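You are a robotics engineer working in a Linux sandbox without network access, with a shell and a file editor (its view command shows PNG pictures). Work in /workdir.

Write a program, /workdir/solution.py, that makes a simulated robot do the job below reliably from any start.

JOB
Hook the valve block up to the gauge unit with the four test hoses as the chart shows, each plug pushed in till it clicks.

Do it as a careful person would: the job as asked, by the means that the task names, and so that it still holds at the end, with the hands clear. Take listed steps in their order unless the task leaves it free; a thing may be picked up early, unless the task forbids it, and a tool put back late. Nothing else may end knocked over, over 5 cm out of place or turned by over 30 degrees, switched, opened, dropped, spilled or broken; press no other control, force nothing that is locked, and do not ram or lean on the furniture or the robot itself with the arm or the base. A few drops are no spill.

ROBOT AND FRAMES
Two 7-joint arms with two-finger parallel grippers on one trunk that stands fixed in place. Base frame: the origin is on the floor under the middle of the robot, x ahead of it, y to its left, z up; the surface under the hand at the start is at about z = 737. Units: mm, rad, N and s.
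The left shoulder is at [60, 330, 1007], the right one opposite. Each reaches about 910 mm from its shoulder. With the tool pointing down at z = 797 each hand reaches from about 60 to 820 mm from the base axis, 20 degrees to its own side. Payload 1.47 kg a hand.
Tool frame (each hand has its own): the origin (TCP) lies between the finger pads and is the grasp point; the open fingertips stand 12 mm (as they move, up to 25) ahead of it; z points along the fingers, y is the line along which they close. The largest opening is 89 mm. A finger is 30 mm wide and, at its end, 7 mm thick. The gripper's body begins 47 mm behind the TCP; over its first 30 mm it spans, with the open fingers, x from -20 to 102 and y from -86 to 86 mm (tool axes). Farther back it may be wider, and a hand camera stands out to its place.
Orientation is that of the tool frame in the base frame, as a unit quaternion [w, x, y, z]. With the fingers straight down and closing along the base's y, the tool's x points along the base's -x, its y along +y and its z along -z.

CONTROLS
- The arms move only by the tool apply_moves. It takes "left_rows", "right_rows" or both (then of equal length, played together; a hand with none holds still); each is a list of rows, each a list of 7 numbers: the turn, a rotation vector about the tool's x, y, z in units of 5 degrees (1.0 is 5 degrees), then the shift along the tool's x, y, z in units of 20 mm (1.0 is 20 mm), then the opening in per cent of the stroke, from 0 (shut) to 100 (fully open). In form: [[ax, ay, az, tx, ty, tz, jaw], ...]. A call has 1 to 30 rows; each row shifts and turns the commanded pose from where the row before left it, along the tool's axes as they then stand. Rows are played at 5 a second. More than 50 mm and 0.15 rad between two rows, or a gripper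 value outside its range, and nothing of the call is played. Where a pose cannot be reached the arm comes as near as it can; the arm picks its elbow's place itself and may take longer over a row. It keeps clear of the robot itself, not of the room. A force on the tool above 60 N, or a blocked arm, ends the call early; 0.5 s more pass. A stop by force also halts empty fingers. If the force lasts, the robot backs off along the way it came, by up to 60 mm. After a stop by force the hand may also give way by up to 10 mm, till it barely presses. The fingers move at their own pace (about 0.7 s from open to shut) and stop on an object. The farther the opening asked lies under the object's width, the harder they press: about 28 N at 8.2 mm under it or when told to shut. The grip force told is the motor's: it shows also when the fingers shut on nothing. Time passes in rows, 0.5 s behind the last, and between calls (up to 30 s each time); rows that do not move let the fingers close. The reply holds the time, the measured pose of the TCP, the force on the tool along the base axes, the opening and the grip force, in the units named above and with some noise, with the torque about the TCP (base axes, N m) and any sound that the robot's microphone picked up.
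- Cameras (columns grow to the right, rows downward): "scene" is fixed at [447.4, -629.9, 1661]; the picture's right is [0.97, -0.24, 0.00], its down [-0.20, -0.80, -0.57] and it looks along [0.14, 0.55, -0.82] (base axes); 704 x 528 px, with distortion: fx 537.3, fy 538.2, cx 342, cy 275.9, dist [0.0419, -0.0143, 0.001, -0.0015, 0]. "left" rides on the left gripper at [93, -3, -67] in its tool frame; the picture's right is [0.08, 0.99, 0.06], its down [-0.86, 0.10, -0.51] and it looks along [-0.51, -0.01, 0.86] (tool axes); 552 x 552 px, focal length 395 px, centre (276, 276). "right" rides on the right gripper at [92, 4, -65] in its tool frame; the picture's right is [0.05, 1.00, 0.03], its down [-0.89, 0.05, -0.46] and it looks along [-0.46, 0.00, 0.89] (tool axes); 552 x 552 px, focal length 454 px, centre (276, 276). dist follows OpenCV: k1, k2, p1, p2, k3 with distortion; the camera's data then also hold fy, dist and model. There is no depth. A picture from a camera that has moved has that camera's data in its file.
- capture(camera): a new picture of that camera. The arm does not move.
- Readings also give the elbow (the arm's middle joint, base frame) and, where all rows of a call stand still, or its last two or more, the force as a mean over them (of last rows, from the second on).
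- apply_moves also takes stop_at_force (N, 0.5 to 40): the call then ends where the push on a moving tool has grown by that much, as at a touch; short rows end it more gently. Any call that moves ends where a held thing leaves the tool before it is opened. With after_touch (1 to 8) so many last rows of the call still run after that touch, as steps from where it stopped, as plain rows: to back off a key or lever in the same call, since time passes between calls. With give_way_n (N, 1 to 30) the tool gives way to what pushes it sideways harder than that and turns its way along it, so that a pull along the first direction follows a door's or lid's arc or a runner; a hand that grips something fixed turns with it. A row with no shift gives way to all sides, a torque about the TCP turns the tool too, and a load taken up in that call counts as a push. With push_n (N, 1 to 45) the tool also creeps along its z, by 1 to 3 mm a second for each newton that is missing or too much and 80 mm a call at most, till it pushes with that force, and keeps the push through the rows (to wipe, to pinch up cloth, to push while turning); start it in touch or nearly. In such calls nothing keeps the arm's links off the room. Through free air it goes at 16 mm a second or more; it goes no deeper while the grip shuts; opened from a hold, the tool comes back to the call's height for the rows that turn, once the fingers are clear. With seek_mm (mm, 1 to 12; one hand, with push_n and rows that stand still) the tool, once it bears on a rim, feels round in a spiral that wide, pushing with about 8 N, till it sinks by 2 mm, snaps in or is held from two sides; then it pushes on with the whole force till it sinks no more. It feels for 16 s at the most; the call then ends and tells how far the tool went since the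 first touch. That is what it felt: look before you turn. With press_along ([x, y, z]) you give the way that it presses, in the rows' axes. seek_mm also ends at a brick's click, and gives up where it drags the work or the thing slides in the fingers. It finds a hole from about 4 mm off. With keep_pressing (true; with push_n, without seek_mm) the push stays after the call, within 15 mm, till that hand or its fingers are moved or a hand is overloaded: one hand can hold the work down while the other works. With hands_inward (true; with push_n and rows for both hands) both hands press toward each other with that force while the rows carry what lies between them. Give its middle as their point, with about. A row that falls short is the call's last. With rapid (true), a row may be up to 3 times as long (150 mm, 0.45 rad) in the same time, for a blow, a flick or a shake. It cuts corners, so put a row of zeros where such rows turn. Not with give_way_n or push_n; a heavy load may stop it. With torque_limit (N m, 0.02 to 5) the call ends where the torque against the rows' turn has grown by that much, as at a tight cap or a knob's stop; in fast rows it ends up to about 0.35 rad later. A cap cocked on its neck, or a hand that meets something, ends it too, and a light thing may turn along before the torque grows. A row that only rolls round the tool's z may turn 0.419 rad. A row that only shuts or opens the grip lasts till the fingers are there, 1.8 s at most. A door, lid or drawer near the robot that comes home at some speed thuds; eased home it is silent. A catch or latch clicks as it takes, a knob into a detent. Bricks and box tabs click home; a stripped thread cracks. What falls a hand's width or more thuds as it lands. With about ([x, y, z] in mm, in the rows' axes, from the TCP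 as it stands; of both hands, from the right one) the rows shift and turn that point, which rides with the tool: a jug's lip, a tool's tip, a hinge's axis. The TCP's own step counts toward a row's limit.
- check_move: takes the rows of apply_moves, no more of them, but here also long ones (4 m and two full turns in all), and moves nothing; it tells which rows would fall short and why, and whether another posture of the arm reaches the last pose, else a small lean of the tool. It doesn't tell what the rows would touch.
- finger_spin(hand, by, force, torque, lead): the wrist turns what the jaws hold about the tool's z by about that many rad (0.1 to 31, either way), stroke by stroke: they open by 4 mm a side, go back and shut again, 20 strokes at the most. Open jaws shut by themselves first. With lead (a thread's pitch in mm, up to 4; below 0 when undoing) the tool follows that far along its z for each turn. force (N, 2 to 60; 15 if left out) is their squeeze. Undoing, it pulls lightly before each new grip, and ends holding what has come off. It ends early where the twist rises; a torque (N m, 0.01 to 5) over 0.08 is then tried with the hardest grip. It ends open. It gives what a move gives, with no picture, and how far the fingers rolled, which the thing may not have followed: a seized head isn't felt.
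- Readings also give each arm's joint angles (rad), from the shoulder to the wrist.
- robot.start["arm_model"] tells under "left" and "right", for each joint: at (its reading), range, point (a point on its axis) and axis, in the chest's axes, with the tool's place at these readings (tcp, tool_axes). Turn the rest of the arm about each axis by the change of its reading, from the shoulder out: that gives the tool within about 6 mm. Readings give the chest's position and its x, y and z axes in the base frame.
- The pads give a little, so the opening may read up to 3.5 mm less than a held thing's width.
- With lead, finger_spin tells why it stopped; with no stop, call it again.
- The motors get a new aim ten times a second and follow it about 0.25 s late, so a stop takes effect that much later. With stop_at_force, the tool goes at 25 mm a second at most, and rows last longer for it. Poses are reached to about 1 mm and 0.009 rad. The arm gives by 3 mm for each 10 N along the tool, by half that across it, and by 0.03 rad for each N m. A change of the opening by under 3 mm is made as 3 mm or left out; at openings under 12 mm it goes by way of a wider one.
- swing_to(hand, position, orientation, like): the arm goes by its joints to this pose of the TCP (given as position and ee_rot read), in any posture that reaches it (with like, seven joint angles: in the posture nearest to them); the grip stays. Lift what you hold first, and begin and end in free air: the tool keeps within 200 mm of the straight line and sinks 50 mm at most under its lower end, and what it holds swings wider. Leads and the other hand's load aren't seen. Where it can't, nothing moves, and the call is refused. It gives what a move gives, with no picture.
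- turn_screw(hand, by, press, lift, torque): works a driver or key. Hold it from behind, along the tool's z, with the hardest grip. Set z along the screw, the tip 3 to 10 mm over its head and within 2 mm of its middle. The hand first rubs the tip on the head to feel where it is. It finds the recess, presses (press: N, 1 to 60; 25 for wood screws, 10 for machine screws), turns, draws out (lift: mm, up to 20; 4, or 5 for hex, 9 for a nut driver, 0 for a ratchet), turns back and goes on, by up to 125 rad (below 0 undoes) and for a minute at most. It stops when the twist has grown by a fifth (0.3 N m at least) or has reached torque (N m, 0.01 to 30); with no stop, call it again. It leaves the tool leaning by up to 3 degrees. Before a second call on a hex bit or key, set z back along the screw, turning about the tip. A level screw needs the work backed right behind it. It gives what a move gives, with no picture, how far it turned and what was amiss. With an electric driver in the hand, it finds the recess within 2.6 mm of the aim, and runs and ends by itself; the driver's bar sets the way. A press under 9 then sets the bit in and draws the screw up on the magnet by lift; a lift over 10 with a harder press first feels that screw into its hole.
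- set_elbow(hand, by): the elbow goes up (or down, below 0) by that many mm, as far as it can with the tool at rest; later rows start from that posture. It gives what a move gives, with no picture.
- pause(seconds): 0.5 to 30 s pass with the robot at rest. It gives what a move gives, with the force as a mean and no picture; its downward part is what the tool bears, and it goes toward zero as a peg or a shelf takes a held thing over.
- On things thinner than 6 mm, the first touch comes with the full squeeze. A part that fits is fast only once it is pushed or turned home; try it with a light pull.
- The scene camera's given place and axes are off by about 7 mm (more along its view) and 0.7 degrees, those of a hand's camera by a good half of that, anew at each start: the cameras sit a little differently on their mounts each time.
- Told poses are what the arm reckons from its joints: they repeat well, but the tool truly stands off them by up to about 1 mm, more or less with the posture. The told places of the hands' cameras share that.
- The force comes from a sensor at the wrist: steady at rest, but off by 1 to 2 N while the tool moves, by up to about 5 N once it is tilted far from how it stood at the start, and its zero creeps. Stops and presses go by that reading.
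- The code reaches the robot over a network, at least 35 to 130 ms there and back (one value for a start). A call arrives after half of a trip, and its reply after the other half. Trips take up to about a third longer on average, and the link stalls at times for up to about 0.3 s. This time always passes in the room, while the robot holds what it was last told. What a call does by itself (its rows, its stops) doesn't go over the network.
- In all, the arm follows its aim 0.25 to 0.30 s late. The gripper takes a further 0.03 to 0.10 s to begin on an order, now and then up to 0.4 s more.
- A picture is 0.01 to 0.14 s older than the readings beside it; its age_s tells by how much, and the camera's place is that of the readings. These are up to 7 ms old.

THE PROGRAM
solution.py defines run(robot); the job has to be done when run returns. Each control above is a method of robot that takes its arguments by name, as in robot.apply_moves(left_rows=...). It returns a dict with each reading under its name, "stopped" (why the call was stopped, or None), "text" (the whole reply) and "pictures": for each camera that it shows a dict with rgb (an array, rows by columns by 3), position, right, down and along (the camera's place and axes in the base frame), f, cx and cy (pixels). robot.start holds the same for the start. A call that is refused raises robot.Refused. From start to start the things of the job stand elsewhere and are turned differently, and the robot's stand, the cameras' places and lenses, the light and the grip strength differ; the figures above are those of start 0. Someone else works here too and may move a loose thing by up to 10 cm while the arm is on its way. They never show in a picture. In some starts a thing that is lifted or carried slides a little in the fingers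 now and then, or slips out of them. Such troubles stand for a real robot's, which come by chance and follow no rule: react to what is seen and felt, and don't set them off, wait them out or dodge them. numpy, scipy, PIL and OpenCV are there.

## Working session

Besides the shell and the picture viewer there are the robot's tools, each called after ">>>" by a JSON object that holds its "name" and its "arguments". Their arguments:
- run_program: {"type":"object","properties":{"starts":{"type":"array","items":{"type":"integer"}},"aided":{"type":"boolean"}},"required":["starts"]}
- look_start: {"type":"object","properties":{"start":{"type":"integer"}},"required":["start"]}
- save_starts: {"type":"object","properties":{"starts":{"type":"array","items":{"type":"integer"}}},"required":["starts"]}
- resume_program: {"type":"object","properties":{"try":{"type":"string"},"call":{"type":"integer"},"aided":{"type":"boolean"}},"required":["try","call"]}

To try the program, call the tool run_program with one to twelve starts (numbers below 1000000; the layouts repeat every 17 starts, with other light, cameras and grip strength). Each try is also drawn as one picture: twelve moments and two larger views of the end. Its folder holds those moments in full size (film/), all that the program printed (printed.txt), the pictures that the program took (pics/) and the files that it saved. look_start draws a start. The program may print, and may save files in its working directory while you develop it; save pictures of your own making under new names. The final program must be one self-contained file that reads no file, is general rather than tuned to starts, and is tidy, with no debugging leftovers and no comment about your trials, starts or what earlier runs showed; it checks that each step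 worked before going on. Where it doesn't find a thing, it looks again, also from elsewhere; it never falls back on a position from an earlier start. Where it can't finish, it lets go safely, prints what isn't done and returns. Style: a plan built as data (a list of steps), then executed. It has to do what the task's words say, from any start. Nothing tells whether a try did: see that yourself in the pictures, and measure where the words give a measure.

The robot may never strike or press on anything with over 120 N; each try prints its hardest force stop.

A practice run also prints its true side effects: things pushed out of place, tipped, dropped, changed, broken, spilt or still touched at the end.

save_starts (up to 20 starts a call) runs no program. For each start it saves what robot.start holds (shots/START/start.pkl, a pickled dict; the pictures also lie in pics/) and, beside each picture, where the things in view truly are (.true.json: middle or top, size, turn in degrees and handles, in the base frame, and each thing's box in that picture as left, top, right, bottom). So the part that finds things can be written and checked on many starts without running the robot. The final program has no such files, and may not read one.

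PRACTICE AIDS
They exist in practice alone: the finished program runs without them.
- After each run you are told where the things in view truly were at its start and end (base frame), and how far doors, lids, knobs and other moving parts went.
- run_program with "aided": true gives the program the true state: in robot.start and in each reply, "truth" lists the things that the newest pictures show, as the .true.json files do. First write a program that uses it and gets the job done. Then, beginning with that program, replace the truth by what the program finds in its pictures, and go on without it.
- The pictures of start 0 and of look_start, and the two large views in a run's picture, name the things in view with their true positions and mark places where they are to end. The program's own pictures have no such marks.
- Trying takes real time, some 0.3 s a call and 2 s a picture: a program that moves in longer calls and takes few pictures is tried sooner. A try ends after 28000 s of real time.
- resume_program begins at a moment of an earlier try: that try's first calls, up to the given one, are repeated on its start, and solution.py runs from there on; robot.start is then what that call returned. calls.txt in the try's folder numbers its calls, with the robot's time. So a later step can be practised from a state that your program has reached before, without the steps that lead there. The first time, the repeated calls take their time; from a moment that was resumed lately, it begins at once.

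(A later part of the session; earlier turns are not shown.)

```bash
cd /workdir && cat src/d_shapes.py src/e_plugs.py
```

```text
# ---------------------------------------------------------------- shapes of the hands and the units

@dataclass
class Pose:
    """A pose of the TCP; see tool_axes for its angles."""
    place: np.ndarray
    yaw: float = 0.0
    pitch: float = 0.0
    roll: float = 0.0

    @property
    def angles(self):
        return np.array([self.yaw, self.pitch, self.roll])

    @property
    def axes(self):
        return tool_axes(self.yaw, self.pitch, self.roll)

    @property
    def upward(self):
        """Up as the hand is rolled."""
        return -tool_axes(self.yaw, 0, self.roll)[:, 2]

    def moved(self, shift):
        return replace(self, place=self.place + shift)


def poses_along(path, step, turn):
    """The poses after the first along a path, at most `step` mm and `turn` degrees apart."""
    poses = []
    for a, b in zip(path, path[1:]):
        count = max(1, np.ceil(np.linalg.norm(b.place - a.place) / step), np.ceil(np.abs(b.angles - a.angles).sum() / turn))
        poses += [Pose(a.place + share * (b.place - a.place), *(a.angles + share * (b.angles - a.angles)))
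                  for share in np.arange(1, count + 1) / count]
    return poses


def fingertip(opening):
    """How far the fingertips stand ahead of the TCP; the linkage draws them back as it opens."""
    return np.sqrt(55.0 ** 2 - (opening / 2 - 8.9) ** 2) - 30.0


def hand_parts(opening):
    """Convex parts of a hand in tool axes, each given by two facing rectangles of corners."""
    def rectangle(xs, ys, z):
        return [(x, y, z) for x in xs for y in ys]

    def box(xs, ys, zs):
        return rectangle(xs, ys, zs[0]) + rectangle(xs, ys, zs[1])

    inner, tip, knuckle = opening / 2, fingertip(opening), 56 + 0.34 * opening
    finger = [box((-15, 15), (inner, inner + 7), (tip, tip - 11)),
              box((-16, 16), (inner, inner + 13), (tip - 11, tip - 40)),
              box((-16, 16), (inner, inner + 18), (tip - 40, -47)),
              rectangle((-6, 6), (inner + 8, inner + 19), tip - 44) + rectangle((-6, 6), (40, knuckle), -48),
              rectangle((-6, 6), (40, knuckle), -48) + rectangle((-6, 6), (40, 54), -75)]
    body = [rectangle((-21, 29), (-53, 53), -47) + rectangle((-37, 37), (-47, 47), -158),
            box((-57, -30), (-17, 17), (-87, -123)),
            box((-38, 38), (-38, 45), (-158, -290)),
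            [(x, y, z) for x, z in ((99, -68), (75, -82), (112, -90), (88, -104)) for y in (-15, 15)],
            [(x, y, z) for x, z in ((80, -87), (85, -96), (34, -120), (37, -131)) for y in (-6, 6)]]
    finger = np.array(finger, float)
    return np.concatenate([finger, finger * [1, -1, 1], np.array(body, float)])


@functools.lru_cache(maxsize=None)
def hand_points(opening, spacing=9.0):
    """Points on the surface of a hand, in tool axes."""
    points = []
    for part in hand_parts(opening):
        corners = part.reshape(2, 2, 2, 3)
        sizes = [np.linalg.norm(np.diff(corners, axis=axis), axis=-1).max() for axis in range(3)]
        shares = [np.linspace([1, 0], [0, 1], int(np.ceil(size / spacing)) + 1) for size in sizes]
        solid = np.einsum("ai,bj,ck,ijkd->abcd", *shares, corners)
        skin = np.ones(solid.shape[:3], bool)
        skin[1:-1, 1:-1, 1:-1] = False
        points.append(solid[skin])
    return np.concatenate(points)


@dataclass
class Box:
    """An upright box; `low` and `high` are its bounds (inward, leftward, up) from `origin`."""
    origin: np.ndarray
    yaw: float
    low: np.ndarray
    high: np.ndarray

    @property
    def axes(self):
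        return np.array([heading(self.yaw), heading(self.yaw + 90), UP]).T

    def corners(self):
        return self.origin + np.array(list(itertools.product(*zip(self.low, self.high)))) @ self.axes.T

    def distance(self, points):
        local = (points - self.origin) @ self.axes
        outside = np.maximum(self.low - local, local - self.high)
        return np.linalg.norm(np.maximum(outside, 0), axis=-1) + np.minimum(outside.max(-1), 0)


UNIT_BOXES = {BLOCK: [((0, -100, 0), (92, 100, 74)), ((17, -100, 74), (75, 100, 124))],
              GAUGE: [((0, -150, 0), (85, 150, 143)), ((-6, -142, 75), (0, 142, 141))]}


def unit_boxes(panel):
    foot = np.append(panel.middle[:2], panel.bench)
    return [Box(foot, panel.yaw, panel.scale * np.array(low), panel.scale * np.array(high))
            for low, high in UNIT_BOXES[panel.kind]]


def clearance(boxes, poses, opening):
    """The least distance between the boxes and a hand at any of the poses."""
    points = np.concatenate([pose.place + hand_points(round(opening)) @ pose.axes.T for pose in poses])
    return min(box.distance(points).min() for box in boxes)


def cover(view, solids, margin):
    """The pixels that convex solids, each given by its corners, take up in a picture."""
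    mask = np.zeros(view.rgb.shape[:2], np.uint8)
    for corners in solids:
        edges = np.concatenate([np.linspace(a, b, 12) for a, b in itertools.combinations(corners, 2)])
        edges = edges[(edges - view.origin) @ view.axes[:, 2] > 15]
        if len(edges):
            cv2.fillConvexPoly(mask, cv2.convexHull(np.round(view.project(edges)).astype(np.int32)), 1)
    return cv2.dilate(mask, np.ones((2 * margin + 1,) * 2, np.uint8)) > 0


# ---------------------------------------------------------------- hoses and plugs

SURE_PLUG, LIKELY_PLUG = 0.84, 0.62


@dataclass
class Plug:
    """`middle` is the middle of the coloured sleeve; `axis` points toward the nipple."""
    colour: str
    middle: np.ndarray
    axis: np.ndarray
    score: float = 0.0


def membership(strength, least):
    """1 on a thing and 0 off it, with the edge where its strength has fallen to a half."""
    peak = cv2.dilate(cv2.GaussianBlur(strength.astype(np.float32), (0, 0), 1.0), np.ones((5, 5), np.uint8))
    return np.clip(2.5 * strength / np.maximum(peak, least) - 0.7, 0, 1)


class BenchMap:
    """A picture laid flat at the plugs' height, a millimetre to the pixel, as one map per hose colour."""

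    def __init__(self, view, hidden, middle, half_size, scale):
        self.view, self.scale, self.found = view, scale, {}
        self.grid = plane_grid(middle, AHEAD, LEFT, *half_size, 1.0)
        steep = unit(view.origin - self.grid)[..., 2] > 0.6
        self.valid = steep & view.shows(self.grid, 2) & (view.sample(self.grid, hidden) < 0.01)
        if not self.valid.any():
            raise StepFailed("the picture does not show the bench")
        self.image = view.sample(self.grid)
        nearest = ndimage.distance_transform_edt(~self.valid, return_distances=False, return_indices=True)
        ground = cv2.medianBlur(self.image[tuple(nearest)].astype(np.uint8), 51).astype(np.float32) + 2
        cast = self.bench_colour(ground)
        ground /= cast
        level = ground.mean(-1, keepdims=True)
        self.plain = self.valid & (np.ptp(ground / level, axis=-1) < 0.2) & (level[..., 0] > 0.25)
        balanced = (self.image + 2) / cast / np.maximum(level, 0.25)
        slope = ndimage.gaussian_gradient_magnitude(np.log(balanced.mean(-1)), 1.0)
        self.edges = np.clip(slope / 0.08, 0, 1) * self.valid
        self.maps = {colour: membership(tint, 0.3) * self.plain for colour, tint in tints(balanced).items()}
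        lighter = np.minimum(np.log(balanced.min(-1)), 0.3)
        sharp = cv2.dilate(self.edges, np.ones((15, 15), np.uint8)) > 0.45
        self.maps["white"] = membership(lighter, 0.2) * self.plain * sharp

    def bench_colour(self, ground):
        """The commonest colour, which is the bench's."""
        pixels = ground[self.valid][::37]
        chroma = pixels / pixels.sum(-1, keepdims=True)
        votes = cKDTree(chroma).query_ball_point(chroma[::20], 0.015, return_length=True)
        return np.median(pixels[np.linalg.norm(chroma - chroma[20 * np.argmax(votes)], axis=1) < 0.02], axis=0)

    def at(self, image, points):
        pixels = np.atleast_2d(points[..., :2] - self.grid[0, 0, :2])
        return sample_pixels(image, pixels.reshape(len(pixels), -1, 2)).reshape(points.shape[:-1])

    def plugs(self, colour):
        """The plugs of one colour, best first."""
        if colour in self.found:
            return self.found[colour]
        thick = cv2.GaussianBlur(self.maps[colour].astype(np.float32), (0, 0), 5.0 * self.scale)
        peaks = np.argwhere((thick > 0.5) & (thick == ndimage.maximum_filter(thick, 11)))
        peaks = sorted(map(tuple, peaks), key=lambda peak: -thick[peak])[:25]
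        kept = self.found[colour] = []
        for plug in sorted((self.match_plug(colour, self.grid[peak]) for peak in peaks), key=lambda plug: -plug.score):
            if all(np.linalg.norm(plug.middle - other.middle) > 14 for other in kept):
                kept.append(plug)
        return kept

    def match_plug(self, colour, near):
        """The best fit of a plug near a point: a sleeve with a nut ahead of it and a hose behind it."""
        middles = plane_grid(near, AHEAD, LEFT, 7.5, 7.5, 1.5).reshape(-1, 3)
        yaws = np.arange(0.0, 360.0, 6.0)
        cos, sin = np.cos(np.radians(yaws))[:, None, None], np.sin(np.radians(yaws))[:, None, None]

        def values(image, along, across):
            a, b = self.scale * np.array(np.meshgrid(along, across))
            return self.at(image, middles[:, None, None, None, :2] + np.stack([a * cos - b * sin, a * sin + b * cos], -1))

        def mean(image, along, across):
            return values(image, along, across).mean((-1, -2))

        share, along, across = self.maps[colour], np.linspace(-10, 10, 7), [-5, -4, 0, 4, 5]
        sleeve = mean(share, along, across) - 0.7 * mean(share, along, [-11, -9.5, 9.5, 11])
        sleeve -= 0.4 * mean(share, [-15.5, -18], [-7, -5.5, 5.5, 7]) + 0.3 * mean(share, [38, 42, 46], [-2, 0, 2])
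        if colour != "white":
            sleeve -= 0.3 * mean(share, [15, 18], across)
        hose = values(share, [-26, -30, -36, -39, -42], [-3, 0, 3]).max(-2).mean(-1)
        metal = mean(self.edges, [14, 18, 22], [-7, -4, 4, 7]) + mean(self.edges, [26, 30], [-2.5, 2.5])
        score = 0.65 * sleeve + 0.15 * hose + 0.1 * metal
        i, j = np.unravel_index(np.argmax(score), score.shape)
        return Plug(colour, middles[i], heading(yaws[j]), float(score[i, j]))

    def trace(self, colour, start, way):
        """Follows a hose from `start` along `way`, also under others, in steps of 5 mm."""
        share = cv2.GaussianBlur(self.maps[colour].astype(np.float32), (0, 0), 1.2)
        bends, ahead = np.arange(-40.0, 41.0, 4.0), np.array([4.0, 7.0, 10.0, 14.0, 18.0])
        points, yaw, seen = [start], yaw_of(way), 1
        while len(points) - seen < 6 and len(points) < HOSE_LENGTH * self.scale / 5:
            probes = points[-1] + np.array([heading(yaw + bend) for bend in bends])[:, None] * ahead[:, None]
            yaw += bends[np.argmax(self.at(share, probes).mean(-1) - 0.002 * np.abs(bends))]
            points.append(points[-1] + 5 * heading(yaw))
            if self.at(share, points[-1]) > 0.35:
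                seen = len(points)
        return np.array(points[:seen])

    def stroke(self, points, width):
        """The mask of a line through the points."""
        pixels = np.round(np.array(points)[:, :2] - self.grid[0, 0, :2]).astype(np.int32)
        return cv2.polylines(np.zeros(self.valid.shape, np.uint8), [pixels], False, 1, round(width)) > 0

    def clutter(self, plug=None, hose=()):
        """The mask of all hoses and plugs but for one plug and a stretch of its hose."""
        def body(of, extra):
            ends = [of.middle + reach * self.scale * of.axis for reach in (-16, 27)]
            return self.stroke(ends, 2 * PLUG_RADIUS * self.scale + extra)

        taken = np.max(list(self.maps.values()), axis=0) > 0.6
        taken = cv2.morphologyEx(taken.astype(np.uint8), cv2.MORPH_OPEN, np.ones((2, 2), np.uint8)) > 0
        for colour in COLOURS:
            for other in self.plugs(colour):
                taken |= body(other, 0) & (other.score > SURE_PLUG)
        if plug is not None:
            taken &= ~body(plug, 5)
        if len(hose) > 1:
            taken &= ~self.stroke(hose, 9)
        return taken

    def right_edge(self, left_limit):
        """The bench's right edge as (point, yaw): the first long step into the dark, or None."""
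        light = np.where(self.valid, np.log(self.image.mean(-1) + 8), np.nan).astype(np.float32)
        middle, yaws = self.grid.mean((0, 1)), np.arange(-6.0, 6.1, 1.0)
        lines = np.array([heading(yaw) for yaw in yaws])[:, None] * np.arange(-160.0, 161.0, 8.0)[:, None]
        best = None
        for y in np.arange(left_limit, self.grid[0, 0, 1] + 6, -2.0):
            point = np.array([middle[0], y, middle[2]])
            steps = self.at(light, point + lines + 4 * LEFT) - self.at(light, point + lines - 4 * LEFT)
            votes = np.sum(np.nan_to_num(steps) > 0.25, axis=1)
            if votes.max() > (best[0] if best else 16):
                best = votes.max(), point, yaws[np.argmax(votes)]
            if best and best[1][1] - y > 12:
                break
        return best and best[1:]


def on_plug(view, middles, axes, scale, along, radius, angle):
    """Pixels of points on a plug, for many poses at once; the angle counts from the side facing the camera."""
    toward = view.origin - middles
    facing = unit(toward - axes * np.sum(toward * axes, -1, keepdims=True))
    along, radius, angle = (x[:, None] for x in np.broadcast_arrays(along, radius, angle))
    radial = np.cos(angle) * facing[:, None] + np.sin(angle) * np.cross(axes, facing)[:, None]
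    return view.project(middles[:, None] + scale * (along * axes[:, None] + radius * radial))


def varied(plug, changes):
    """Middles and axes of a plug that is shifted along, across and up, then turned in yaw and pitch."""
    side = unit(np.cross(UP, plug.axis))
    frame = np.array([plug.axis, side, np.cross(plug.axis, side)])
    return plug.middle + changes[:, :3] @ frame, unit(plug.axis + np.tan(np.radians(changes[:, 3:])) @ frame[1:])


def best_pose(guess, spread, merit, start=np.zeros(5), reach=1.0):
    """The pose of highest merit about a guess that may be off by `spread` (see `varied`)."""
    random, change, scatter = np.random.default_rng(0), start, np.diag((reach * spread) ** 2)
    for blur in np.geomspace(1.0 + 3.0 * reach, 1.0, 9):
        trials = random.multivariate_normal(change, scatter, 500)
        best = trials[np.argsort(0.005 * np.sum((trials / spread) ** 2, -1) - merit(*varied(guess, trials), blur))[:40]]
        change, scatter = best.mean(0), 1.6 * np.cov(best.T) + np.diag((0.02 * spread) ** 2)
    middles, axes = varied(guess, change[None])
    return Plug(guess.colour, middles[0], axes[0], float(merit(middles, axes, 1.5)[0]))


def fit_sleeve(view, guess, scale, spread):
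    """Fits a plug that is seen from the side by the outline of its sleeve."""
    image = cv2.GaussianBlur(view.rgb.astype(np.float32), (0, 0), 0.7)
    line, arc, ones = np.linspace(2 - SLEEVE / 2, SLEEVE / 2 - 2, 11), np.linspace(-1, 1, 11), np.ones(11)
    along, angle = np.r_[line, line, ones * SLEEVE / 2, -ones * SLEEVE / 2], np.r_[1.55 * ones, -1.55 * ones, arc, arc]

    def merit(middles, axes, blur):
        points = on_plug(view, middles, axes, scale, along, PLUG_RADIUS, angle)
        sides = points.reshape(-1, 2, 2, 11, 2)
        outward = unit(sides - sides[:, :, ::-1]).reshape(points.shape)
        inside, outside = (sample_pixels(image, points + way * blur * outward) for way in (-1, 1))
        change = (inside - outside) / (inside.mean(-1) + outside.mean(-1) + 50)[..., None]
        light = change.mean(-1)
        if guess.colour == "white":
            contrast = np.maximum(light, -0.5 * light)
        else:
            contrast = np.maximum(1.5 * (change[..., COLOURS.index(guess.colour)] - light) + 0.25 * np.abs(light), 0)
        return np.tanh(contrast / 0.12).mean(-1)

    return best_pose(guess, np.array(spread, float), merit)


# Circular edges that show on a plug from behind: (place along it, radius, half of the arc in rad, weight).
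RIMS = ((33.0, 2.9, 0.6, 0.10), (12.0, 7.0, 1.0, 0.27), (-10.6, 7.0, 1.0, 0.14), (-11.3, 6.2, 0.9, 0.07),
        (-11.3, 4.1, 1.3, 0.14), (-22.0, 3.9, 1.5, 0.14), (-22.0, 2.4, 1.4, 0.14))


def fit_rims(view, guess, scale, spread):
    """Fits a plug that is seen from behind, between the fingers, by its circular edges."""
    image = np.log(cv2.GaussianBlur(view.rgb.astype(np.float32), (0, 0), 0.6) + 15)
    along, radius, arc, weight = np.repeat(RIMS, 9, axis=0).T
    angle = arc * np.tile(np.linspace(-1, 1, 9), len(RIMS))

    def merit(middles, axes, blur):
        points, further = (on_plug(view, middles, axes, scale, along, radius, angle + step) for step in (0, 0.02))
        across = blur * unit((further - points)[..., ::-1] * [1, -1])
        change = sample_pixels(image, points + across) - sample_pixels(image, points - across)
        return np.tanh(2 * np.linalg.norm(change, axis=-1)) @ weight / 9

    spread = np.array(spread, float)
    trials = np.array(list(itertools.product([0], np.arange(-1.8, 1.9, 0.6), np.arange(-6, 6.1, 0.3), [0], np.arange(-24, 24.1, 0.8))))
    start = trials[np.argmax(merit(*varied(guess, trials), 1.0) - 0.002 * np.sum((trials / spread) ** 2, -1))]
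    return best_pose(guess, spread, merit, start, 0.25)
```

```bash
cd /workdir && cat src/f_arm.py src/g_grips.py src/h_workplace.py
```

```text
# ---------------------------------------------------------------- arms

class Arm:
    """One arm with its hand camera. `pose` is the pose that it was last told to take."""

    def __init__(self, robot, name):
        self.robot, self.name, self.side = robot, name, SIDE_OF[name]
        self.reading = robot.start
        self.pose = self.measured()
        self.opening = STROKE
        self.mount = np.zeros(6)
        self.rest_posture = None
        view = View(robot.start["pictures"][name])
        self.eye = (view.origin - self.pose.place) @ self.pose.axes
        self.gaze = view.axes[:, 2] @ self.pose.axes
        shoulder = np.array(robot.start["arm_model"][name]["point"][0])
        self.shoulder = robot.start["chest position"] + shoulder @ np.array(robot.start["chest axes"])

    def read(self, what):
        return np.array(self.reading[f"{self.name}_{what}"], float)

    def wrist_yaw(self, yaw):
        """The same direction, counted the way round that this wrist can turn."""
        return self.side * ((self.side * yaw + 55.0) % 360.0 - 55.0)

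    def measured(self):
        axes = Rotation.from_quat(np.roll(self.read("ee_rot"), -1)).as_matrix()
        yaw, roll, pitch = Rotation.from_matrix(axes @ tool_axes(0)).as_euler("ZXY", degrees=True)
        return Pose(self.read("position"), self.wrist_yaw(yaw), -pitch, roll)

    def rows(self, path, step, turn=8.0):
        poses = [self.pose] + poses_along([self.pose, *path], step, turn)
        return [[*map(float, Rotation.from_matrix(a.axes.T @ b.axes).as_rotvec(degrees=True) / 5),
                 *map(float, (b.place - a.place) @ a.axes / 20), float(100 * self.opening / STROKE)]
                for a, b in zip(poses, poses[1:])]

    def play(self, rows, **options):
        """Plays rows and returns why they were stopped, or None."""
        for first in range(0, len(rows), 30):
            self.reading = self.robot.apply_moves(**{f"{self.name}_rows": rows[first:first + 30]}, **options)
            if self.reading["stopped"]:
                self.pose = self.measured()
                return self.reading["stopped"]
        return None

    def move(self, *path, step=40.0, **options):
        rows = self.rows(path, step)
        self.pose = path[-1]
        return self.play(rows, **options)

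    def go(self, *path, step=40.0):
        """Moves through free air and comes to rest."""
        stopped = self.move(*path, path[-1], step=step)
        if stopped and self.opening > 0 and np.linalg.norm(self.read("force")) < 8 and "left the tool" in stopped:
            stopped = self.move(*path, path[-1], step=step)
        now = self.measured()
        if np.linalg.norm(now.place - path[-1].place) > 6 or angle_between(now.axes, path[-1].axes) > 3:
            self.pose = now
            raise StepFailed(f"the {self.name} hand fell short of its aim ({stopped})")

    def shift(self, by, step=2.0, **options):
        return self.move(self.pose.moved(by), step=step, **options)

    def settle_at(self, before, pose):
        """Comes up to a pose in a straight line and takes out the joints' play across that line."""
        self.go(before, pose, step=15.0)
        way, miss = unit(pose.place - before.place), pose.place - self.read("position")
        miss -= (miss @ way) * way
        if np.linalg.norm(miss) > 0.5:
            self.shift(0.8 * miss)

    def grip(self, opening):
        self.opening = opening
        self.move(self.pose, self.pose, self.pose)
        return float(self.read("width"))

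    def slack(self, pose):
        """How much farther the arm could stretch at a pose."""
        tool = pose.axes[:, 2]
        span = pose.place - 247.0 * tool - self.shoulder
        return 648.0 - np.hypot(span @ tool, np.linalg.norm(np.cross(span, tool)) - 76.0)

    def can_follow(self, *path):
        rows = self.rows(path, 120.0, 30.0)[:30]
        return "would fall short:" not in self.robot.check_move(**{f"{self.name}_rows": rows})["text"]

    def viewpoint(self, target, distance, yaw, pitch, roll=0.0):
        """The pose from which the camera looks at a target; yaw and roll count toward this arm's side."""
        pose = Pose(target, self.side * yaw, pitch, self.side * roll)
        pose = pose.moved(-pose.axes @ (self.eye + distance * self.gaze))
        while self.slack(pose) < 25:
            pose = pose.moved(10 * unit((self.shoulder - pose.place) * [1, 1, 0]))
        return pose

    def look(self):
        """A picture, with the mask of the hand's own fingers as `fingers`."""
        view = View(self.robot.capture(camera=self.name)["pictures"][self.name], self.mount)
        now = self.measured()
        view.fingers = cover(view, now.place + hand_parts(float(self.read("width")))[:-2] @ now.axes.T, 6)
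        return view

    def rest(self, pose):
        """Goes to its resting pose, in the posture that it first had there."""
        self.move(pose)
        posture = self.read("joint angles")
        if self.rest_posture is None:
            self.rest_posture = posture
        if np.abs(posture - self.rest_posture).max() > 0.5 or np.linalg.norm(self.read("position") - pose.place) > 6:
            orientation = np.roll(Rotation.from_matrix(pose.axes).as_quat(), 1)
            self.reading = self.robot.swing_to(hand=self.name, position=pose.place.tolist(),
                                               orientation=orientation.tolist(), like=self.rest_posture.tolist())
            self.pose = self.measured()


# ---------------------------------------------------------------- grips

PLUG_PITCH = 9.0


@dataclass
class Grip:
    """A way to take a plug or its hose. Only a `direct` grip serves to push the plug in."""
    pose: Pose
    opening: float
    point: np.ndarray
    behind: float
    direct: bool
    cost: float

    @property
    def on_hose(self):
        return self.behind > SLEEVE

    def above(self, height):
        return lifted(self.pose, height)


def lifted(pose, height):
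    """A pose drawn up and, if the hand is rolled, a little toward the side that it leans to."""
    return pose.moved(height * unit(UP + pose.upward))


def held_by(plug, pose):
    """A plug's pose in the tool's axes."""
    return replace(plug, middle=(plug.middle - pose.place) @ pose.axes, axis=plug.axis @ pose.axes)


def carried(held, pose):
    """A held plug's pose in the base frame."""
    return replace(held, middle=pose.place + pose.axes @ held.middle, axis=pose.axes @ held.axis)


def pinch_pose(point, height, yaw, pitch, roll, opening, overlap=None):
    """The pose with the fingers on either side of a point and their lowest corner `height` below it."""
    corner = np.array([15.0 if pitch >= 0 else -15.0, 0.0, fingertip(opening)])
    if overlap is None:
        overlap = np.sign(corner[0]) * min(15.0, 0.5 * height / max(np.tan(np.radians(abs(pitch))), 0.01))
    depth = (height - (opening / 2 + 7) * abs(np.sin(np.radians(roll)))) / np.cos(np.radians(roll))
    place = point - overlap * heading(yaw) + depth * tool_axes(yaw, 0, roll)[:, 2]
    return Pose(place - tool_axes(yaw, pitch, roll) @ corner, yaw, pitch, roll)


def plug_grips(arm, plug, bench, scale):
    """Grips on a plug: the direct ones, and others that only serve to lay it somewhere better."""
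    radius, yaw = PLUG_RADIUS * scale, yaw_of(plug.axis)
    height = np.clip(plug.middle[2] - bench, radius, radius + 4)
    for spare, tightness in ((13.0, 0.0), (6.5, 8.0)):
        opening = 2 * radius + spare
        if -35 < arm.side * arm.wrist_yaw(yaw) < 215:
            pose = pinch_pose(plug.middle, height, arm.wrist_yaw(yaw), PLUG_PITCH, 0, opening, 31 - SLEEVE / 2 * scale)
            yield Grip(pose, opening, plug.middle, 0.0, True, tightness)
    for behind, flip, skew, pitch, roll in itertools.product(
            (0.0, 8.0, -16.0), (0, 180), (0, -20, 20, -40, 40), (0, 14, -14, 28), (0, -10, 10, -18, 18, -25, 25)):
        point = plug.middle - behind * scale * plug.axis
        opening = 2 * radius + 8 + 24 * abs(np.sin(np.radians(skew)))
        if (opening / 2 + 7) * abs(np.sin(np.radians(roll))) < radius + 1.5:
            pose = pinch_pose(point, height, arm.wrist_yaw(yaw + flip + skew), pitch, roll, opening)
            cost = 45 + 0.6 * abs(behind) + 0.02 * flip + 0.8 * abs(skew) + 0.3 * abs(pitch) + 0.07 * roll ** 2
            yield Grip(pose, opening, point, behind, False, cost)


def hose_grips(arm, hose, first, bench, scale):
    """Grips along a traced hose that begins `first` mm behind its plug, to pull the plug into the open."""
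    for number in range(2, len(hose) - 2, 3):
        point = np.append(hose[number, :2], bench + HOSE_RADIUS * scale)
        yaw, behind = yaw_of(hose[number - 2] - hose[number + 2]), first + 5.0 * number
        for flip, pitch in itertools.product((0, 180), (0, 12)):
            pose = pinch_pose(point, HOSE_RADIUS * scale, arm.wrist_yaw(yaw + flip), pitch, 0, 18.0)
            yield Grip(pose, 18.0, point, behind, False, 85 + 0.15 * behind + 0.02 * flip + pitch)


def crowding(grip, bench_map, clutter):
    """The area of other hoses that lies under or between the fingers."""
    tips = grip.pose.place + grip.pose.axes[:, 2] * fingertip(grip.opening)
    patch = plane_grid(tips, heading(grip.pose.yaw), heading(grip.pose.yaw + 90), 16, grip.opening / 2 + 8, 2.0)
    return 4.0 * bench_map.at(clutter, patch).sum()


def dragged(end, start, goal, length):
    """Where the end of a hose comes to lie when a point `length` from it is pulled from start to goal."""
    for point in np.linspace(start, goal, 16):
        gap = np.linalg.norm(end - point)
        if gap > length:
            end = point + (end - point) * length / gap
    return end


def burial(panel, port, point):
    """How likely the hose from a port is to come to lie over a point on the bench (0 to 1)."""
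    offset = point - panel.port(port)
    depth = max(-offset @ panel.inward, 0.0)
    return float(np.exp(-0.5 * (offset @ panel.rightward / (28 + 0.2 * depth)) ** 2 - (depth / 220) ** 2))


# ---------------------------------------------------------------- the workplace

class Workplace:
    """What has been seen of the bench, and the moves that keep clear of what stands on it."""

    def __init__(self, robot):
        self.robot = robot
        self.arms = {kind: Arm(robot, HAND_OF[kind]) for kind in (BLOCK, GAUGE)}
        self.start_height = min(arm.pose.place[2] for arm in self.arms.values())
        self.panels, self.labels, self.wiring, self.loose = {}, {}, {}, {}
        self.seated = set()
        self.edge, self.gauge_lost = None, False

    @property
    def scale(self):
        return float(np.mean([panel.scale for panel in self.panels.values()])) if self.panels else 1.0

    @property
    def bench(self):
        return float(np.mean([panel.bench for panel in self.panels.values()]))

    def unit_boxes(self):
        """The two units and the plugs that sit in them."""
        boxes = [box for panel in self.panels.values() for box in unit_boxes(panel)]
        for colour, kind in self.seated:
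            panel = self.panels[kind]
            boxes.append(Box(panel.port(self.wiring[colour, kind]), panel.yaw,
                             self.scale * np.array([-45, -8, -8]), self.scale * np.array([0, 8, 8])))
        return boxes

    def obstacles(self):
        """The units, the chart behind them and the furniture beyond the bench's right edge."""
        back = max(panel.middle[0] for panel in self.panels.values()) + 125
        boxes = [Box(np.array([back, 0, self.bench]), 0.0, np.array([0, -500, 0]), np.array([200, 300, 500]))]
        if self.edge:
            boxes.append(Box(*self.edge, np.array([-500, -500, 0]), np.array([500, -8, 165])))
        return self.unit_boxes() + boxes

    def clear(self, path, opening, margin=8.0):
        return clearance(self.obstacles(), poses_along(path, 15.0, 8.0), opening) > margin

    def raised(self, pose):
        """The pose lifted until all of the hand is above the units."""
        lowest = (pose.place + hand_points(30) @ pose.axes.T)[:, 2].min()
        return pose.moved(UP * max(0.0, self.bench + 190 - lowest)) if self.panels else pose

    def route(self, arm, goal):
        """A way for the empty hand: straight if that is clear, else over everything."""
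        if self.clear([arm.pose, goal], arm.opening, 15.0):
            return [goal]
        return [self.raised(arm.pose), self.raised(goal), goal]

    def travel(self, arm, goal):
        arm.go(*self.route(arm, goal))

    def park(self, arm):
        rest = Pose(np.array([420.0, arm.shoulder[1], self.start_height]), 90.0 * arm.side)
        if np.linalg.norm(arm.pose.place - rest.place) > 5:
            arm.move(self.raised(arm.pose))
            arm.opening = STROKE
            arm.rest(rest)

    def call(self, kind):
        """The arm that serves a unit, with the other one out of its way."""
        self.park(self.arms[GAUGE if kind == BLOCK else BLOCK])
        return self.arms[kind]

    def search_unit(self, kind):
        """Looks along the bench until it sees all four ports of a unit."""
        arm = self.call(kind)
        for x, y, pitch in ((460, 150, 30), (440, 270, 30), (440, 30, 30), (380, 150, 35), (500, 200, 25)):
            arm.go(Pose(np.array([x, y * arm.side, arm.shoulder[2] - 45.0]), 4.0 * arm.side, pitch))
            view = arm.look()
            panel = panel_by_labels(view, self.panels[kind]) if self.gauge_lost else find_panel(view, kind, self.scale)
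            if panel:
                return view, panel
        raise StepFailed(f"the {kind} was not found")

    def measure_unit(self, kind):
        """Measures a unit from several sides, which also tells how the camera sits on its hand."""
        arm = self.arms[kind]
        view, panel = self.search_unit(kind)
        sightings = [(view, track_panel(view, panel)[1])]
        self.labels[kind] = label_glyphs(view, panel)
        for distance, *angles in ((250, 12, 30, 0), (290, 40, 28, 0), (300, 70, 5, -42), (290, 15, 6, 0), (390, 20, 18, 0)):
            arm.go(arm.viewpoint(panel.middle + 20 * UP, distance, *angles))
            view = arm.look()
            tracked, seen = track_panel(view, panel, 20.0)
            if len(seen) >= 6:
                sightings.append((view, seen))
                panel = tracked
        panel, mount, error = calibrate(panel, sightings)
        if len(sightings) < 4 or error > 2.0:
            raise StepFailed(f"the views of the {kind} do not agree")
        self.panels[kind], arm.mount = panel, mount

    def follow_gauge(self, view):
        """The gauge unit stands loose, so its place is measured anew from its ports."""
        panel, seen = track_panel(view, self.panels[GAUGE], 14.0, (30.0, 0.1, 2.0))
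        self.gauge_lost = len(seen) < 2
        if self.gauge_lost:
            raise StepFailed("the gauge unit's ports are not where they were")
        self.panels[GAUGE] = panel

    def watch_gauge(self, view):
        """Checks in a view from above that the gauge unit's yellow top is still where it was."""
        panel = self.panels[GAUGE]
        top = plane_grid(panel.middle + panel.scale * (42 * panel.inward + 100 * UP),
                         panel.scale * panel.rightward, panel.scale * panel.inward, 144, 36, 4.0)
        shown = view.shows(top, 2) & (view.sample(top, view.fingers) < 0.01)
        if shown.sum() > 150 and is_yellow(view.sample(top))[shown].mean() < 0.85:
            self.gauge_lost = True

    def find_gauge(self):
        view, self.panels[GAUGE] = self.search_unit(GAUGE)
        self.follow_gauge(view)

    def read_chart(self):
        arm = self.call(GAUGE)
        middle = np.mean([panel.middle for panel in self.panels.values()], axis=0)
        for back, aside, up, pitch in ((200, -20, 315, 50), (230, -70, 350, 45), (230, 40, 330, 52), (170, -20, 290, 55)):
            self.travel(arm, Pose(middle + [-back, aside, up], -4.0, pitch))
            chart = find_chart(arm.look())
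            self.wiring = chart and match_chart(chart, self.labels)
            if self.wiring:
                return
        raise StepFailed("the chart could not be read")

    def bench_map(self, arm, middle, half_size):
        view = arm.look()
        self.watch_gauge(view)
        hidden = view.fingers | cover(view, [box.corners() for box in self.unit_boxes()], 1)
        return BenchMap(view, hidden, np.append(middle[:2], self.bench + PLUG_RADIUS * self.scale), half_size, self.scale)

    def overview(self, arm, middle, distance=470.0, pitch=-20.0):
        """The map of the bench about a point, seen from high above."""
        middle = np.append(middle[:2], self.bench)
        goal = self.raised(arm.viewpoint(middle, distance, 90.0, pitch))
        if arm.opening < STROKE:
            arm.go(self.raised(arm.pose))
            arm.opening = STROKE
        self.travel(arm, goal)
        return self.bench_map(arm, middle, (0.66 * distance,) * 2)

    def overviews(self, kind):
        """Maps of a unit's side of the bench, from one place after another."""
        arm = self.call(kind)
        for back, outward, pitch in ((160, 80, -20), (70, 130, -12), (320, 60, -20), (150, -100, -24), (240, 170, -12)):
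            yield self.overview(arm, self.panels[kind].middle + [-back, outward * arm.side, 0], pitch=pitch)

    def survey_hoses(self, kind):
        """Notes where the loose plugs on a unit's side lie, and where the bench ends."""
        wanted = {(colour, kind) for colour in COLOURS} - self.seated
        for bench_map in itertools.islice(self.overviews(kind), 3):
            if kind == GAUGE and not self.edge:
                self.edge = bench_map.right_edge(self.panels[GAUGE].port(3)[1] - 60)
            for key in sorted(wanted):
                plugs = self.own_plugs(bench_map, *key, SURE_PLUG)
                if plugs:
                    self.loose[key] = plugs[0]
                    wanted.remove(key)
            if not wanted and (self.edge or kind == BLOCK):
                return

    def other_end(self, colour, kind):
        """Where the hose's other plug sits or was last seen, or None."""
        other = GAUGE if kind == BLOCK else BLOCK
        if (colour, other) in self.seated:
            return self.panels[other].port(self.wiring[colour, other]) - 22 * self.panels[other].inward
        return self.loose[colour, other].middle if (colour, other) in self.loose else None

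    def own_plugs(self, bench_map, colour, kind, least):
        """The plugs in a map that may be the end of a hose that belongs to a unit, likeliest first."""
        side = self.arms[kind].side
        sure = [plug for each in COLOURS for plug in bench_map.plugs(each) if plug.score > SURE_PLUG]
        plugs = [plug for plug in bench_map.plugs(colour) if plug.score > SURE_PLUG
                 or plug.score > least and all(np.linalg.norm(plug.middle - other.middle) > 25 for other in sure)]
        other = GAUGE if kind == BLOCK else BLOCK
        if (colour, other) in self.seated:
            return plugs
        if len(plugs) > 1 and plugs[1].score > SURE_PLUG:
            self.loose[colour, other], own = sorted(plugs[:2], key=lambda plug: side * plug.middle[1])
            return [own]
        border = (self.panels[BLOCK].port(3)[1] + self.panels[GAUGE].port(0)[1]) / 2
        end = self.other_end(colour, kind)
        return [plug for plug in plugs if (side * (plug.middle[1] - border) > 0 if end is None
                                           else np.linalg.norm(plug.middle - end) > 60)]

    def examine(self, arm, guess):
        """Looks at a plug from close above; returns it with the map, or None where it is no plug."""
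        bench_map = self.overview(arm, guess.middle, 300.0, -24.0)
        for plug in bench_map.plugs(guess.colour):
            if plug.score > LIKELY_PLUG and np.linalg.norm(plug.middle - guess.middle) < (130 if plug.score > SURE_PLUG else 15):
                fitted = fit_sleeve(bench_map.view, plug, self.scale, (1.5, 1.5, 0.5, 4, 1))
                if plug.score > SURE_PLUG or fitted.score > 0.7:
                    return fitted, bench_map
        return None
```

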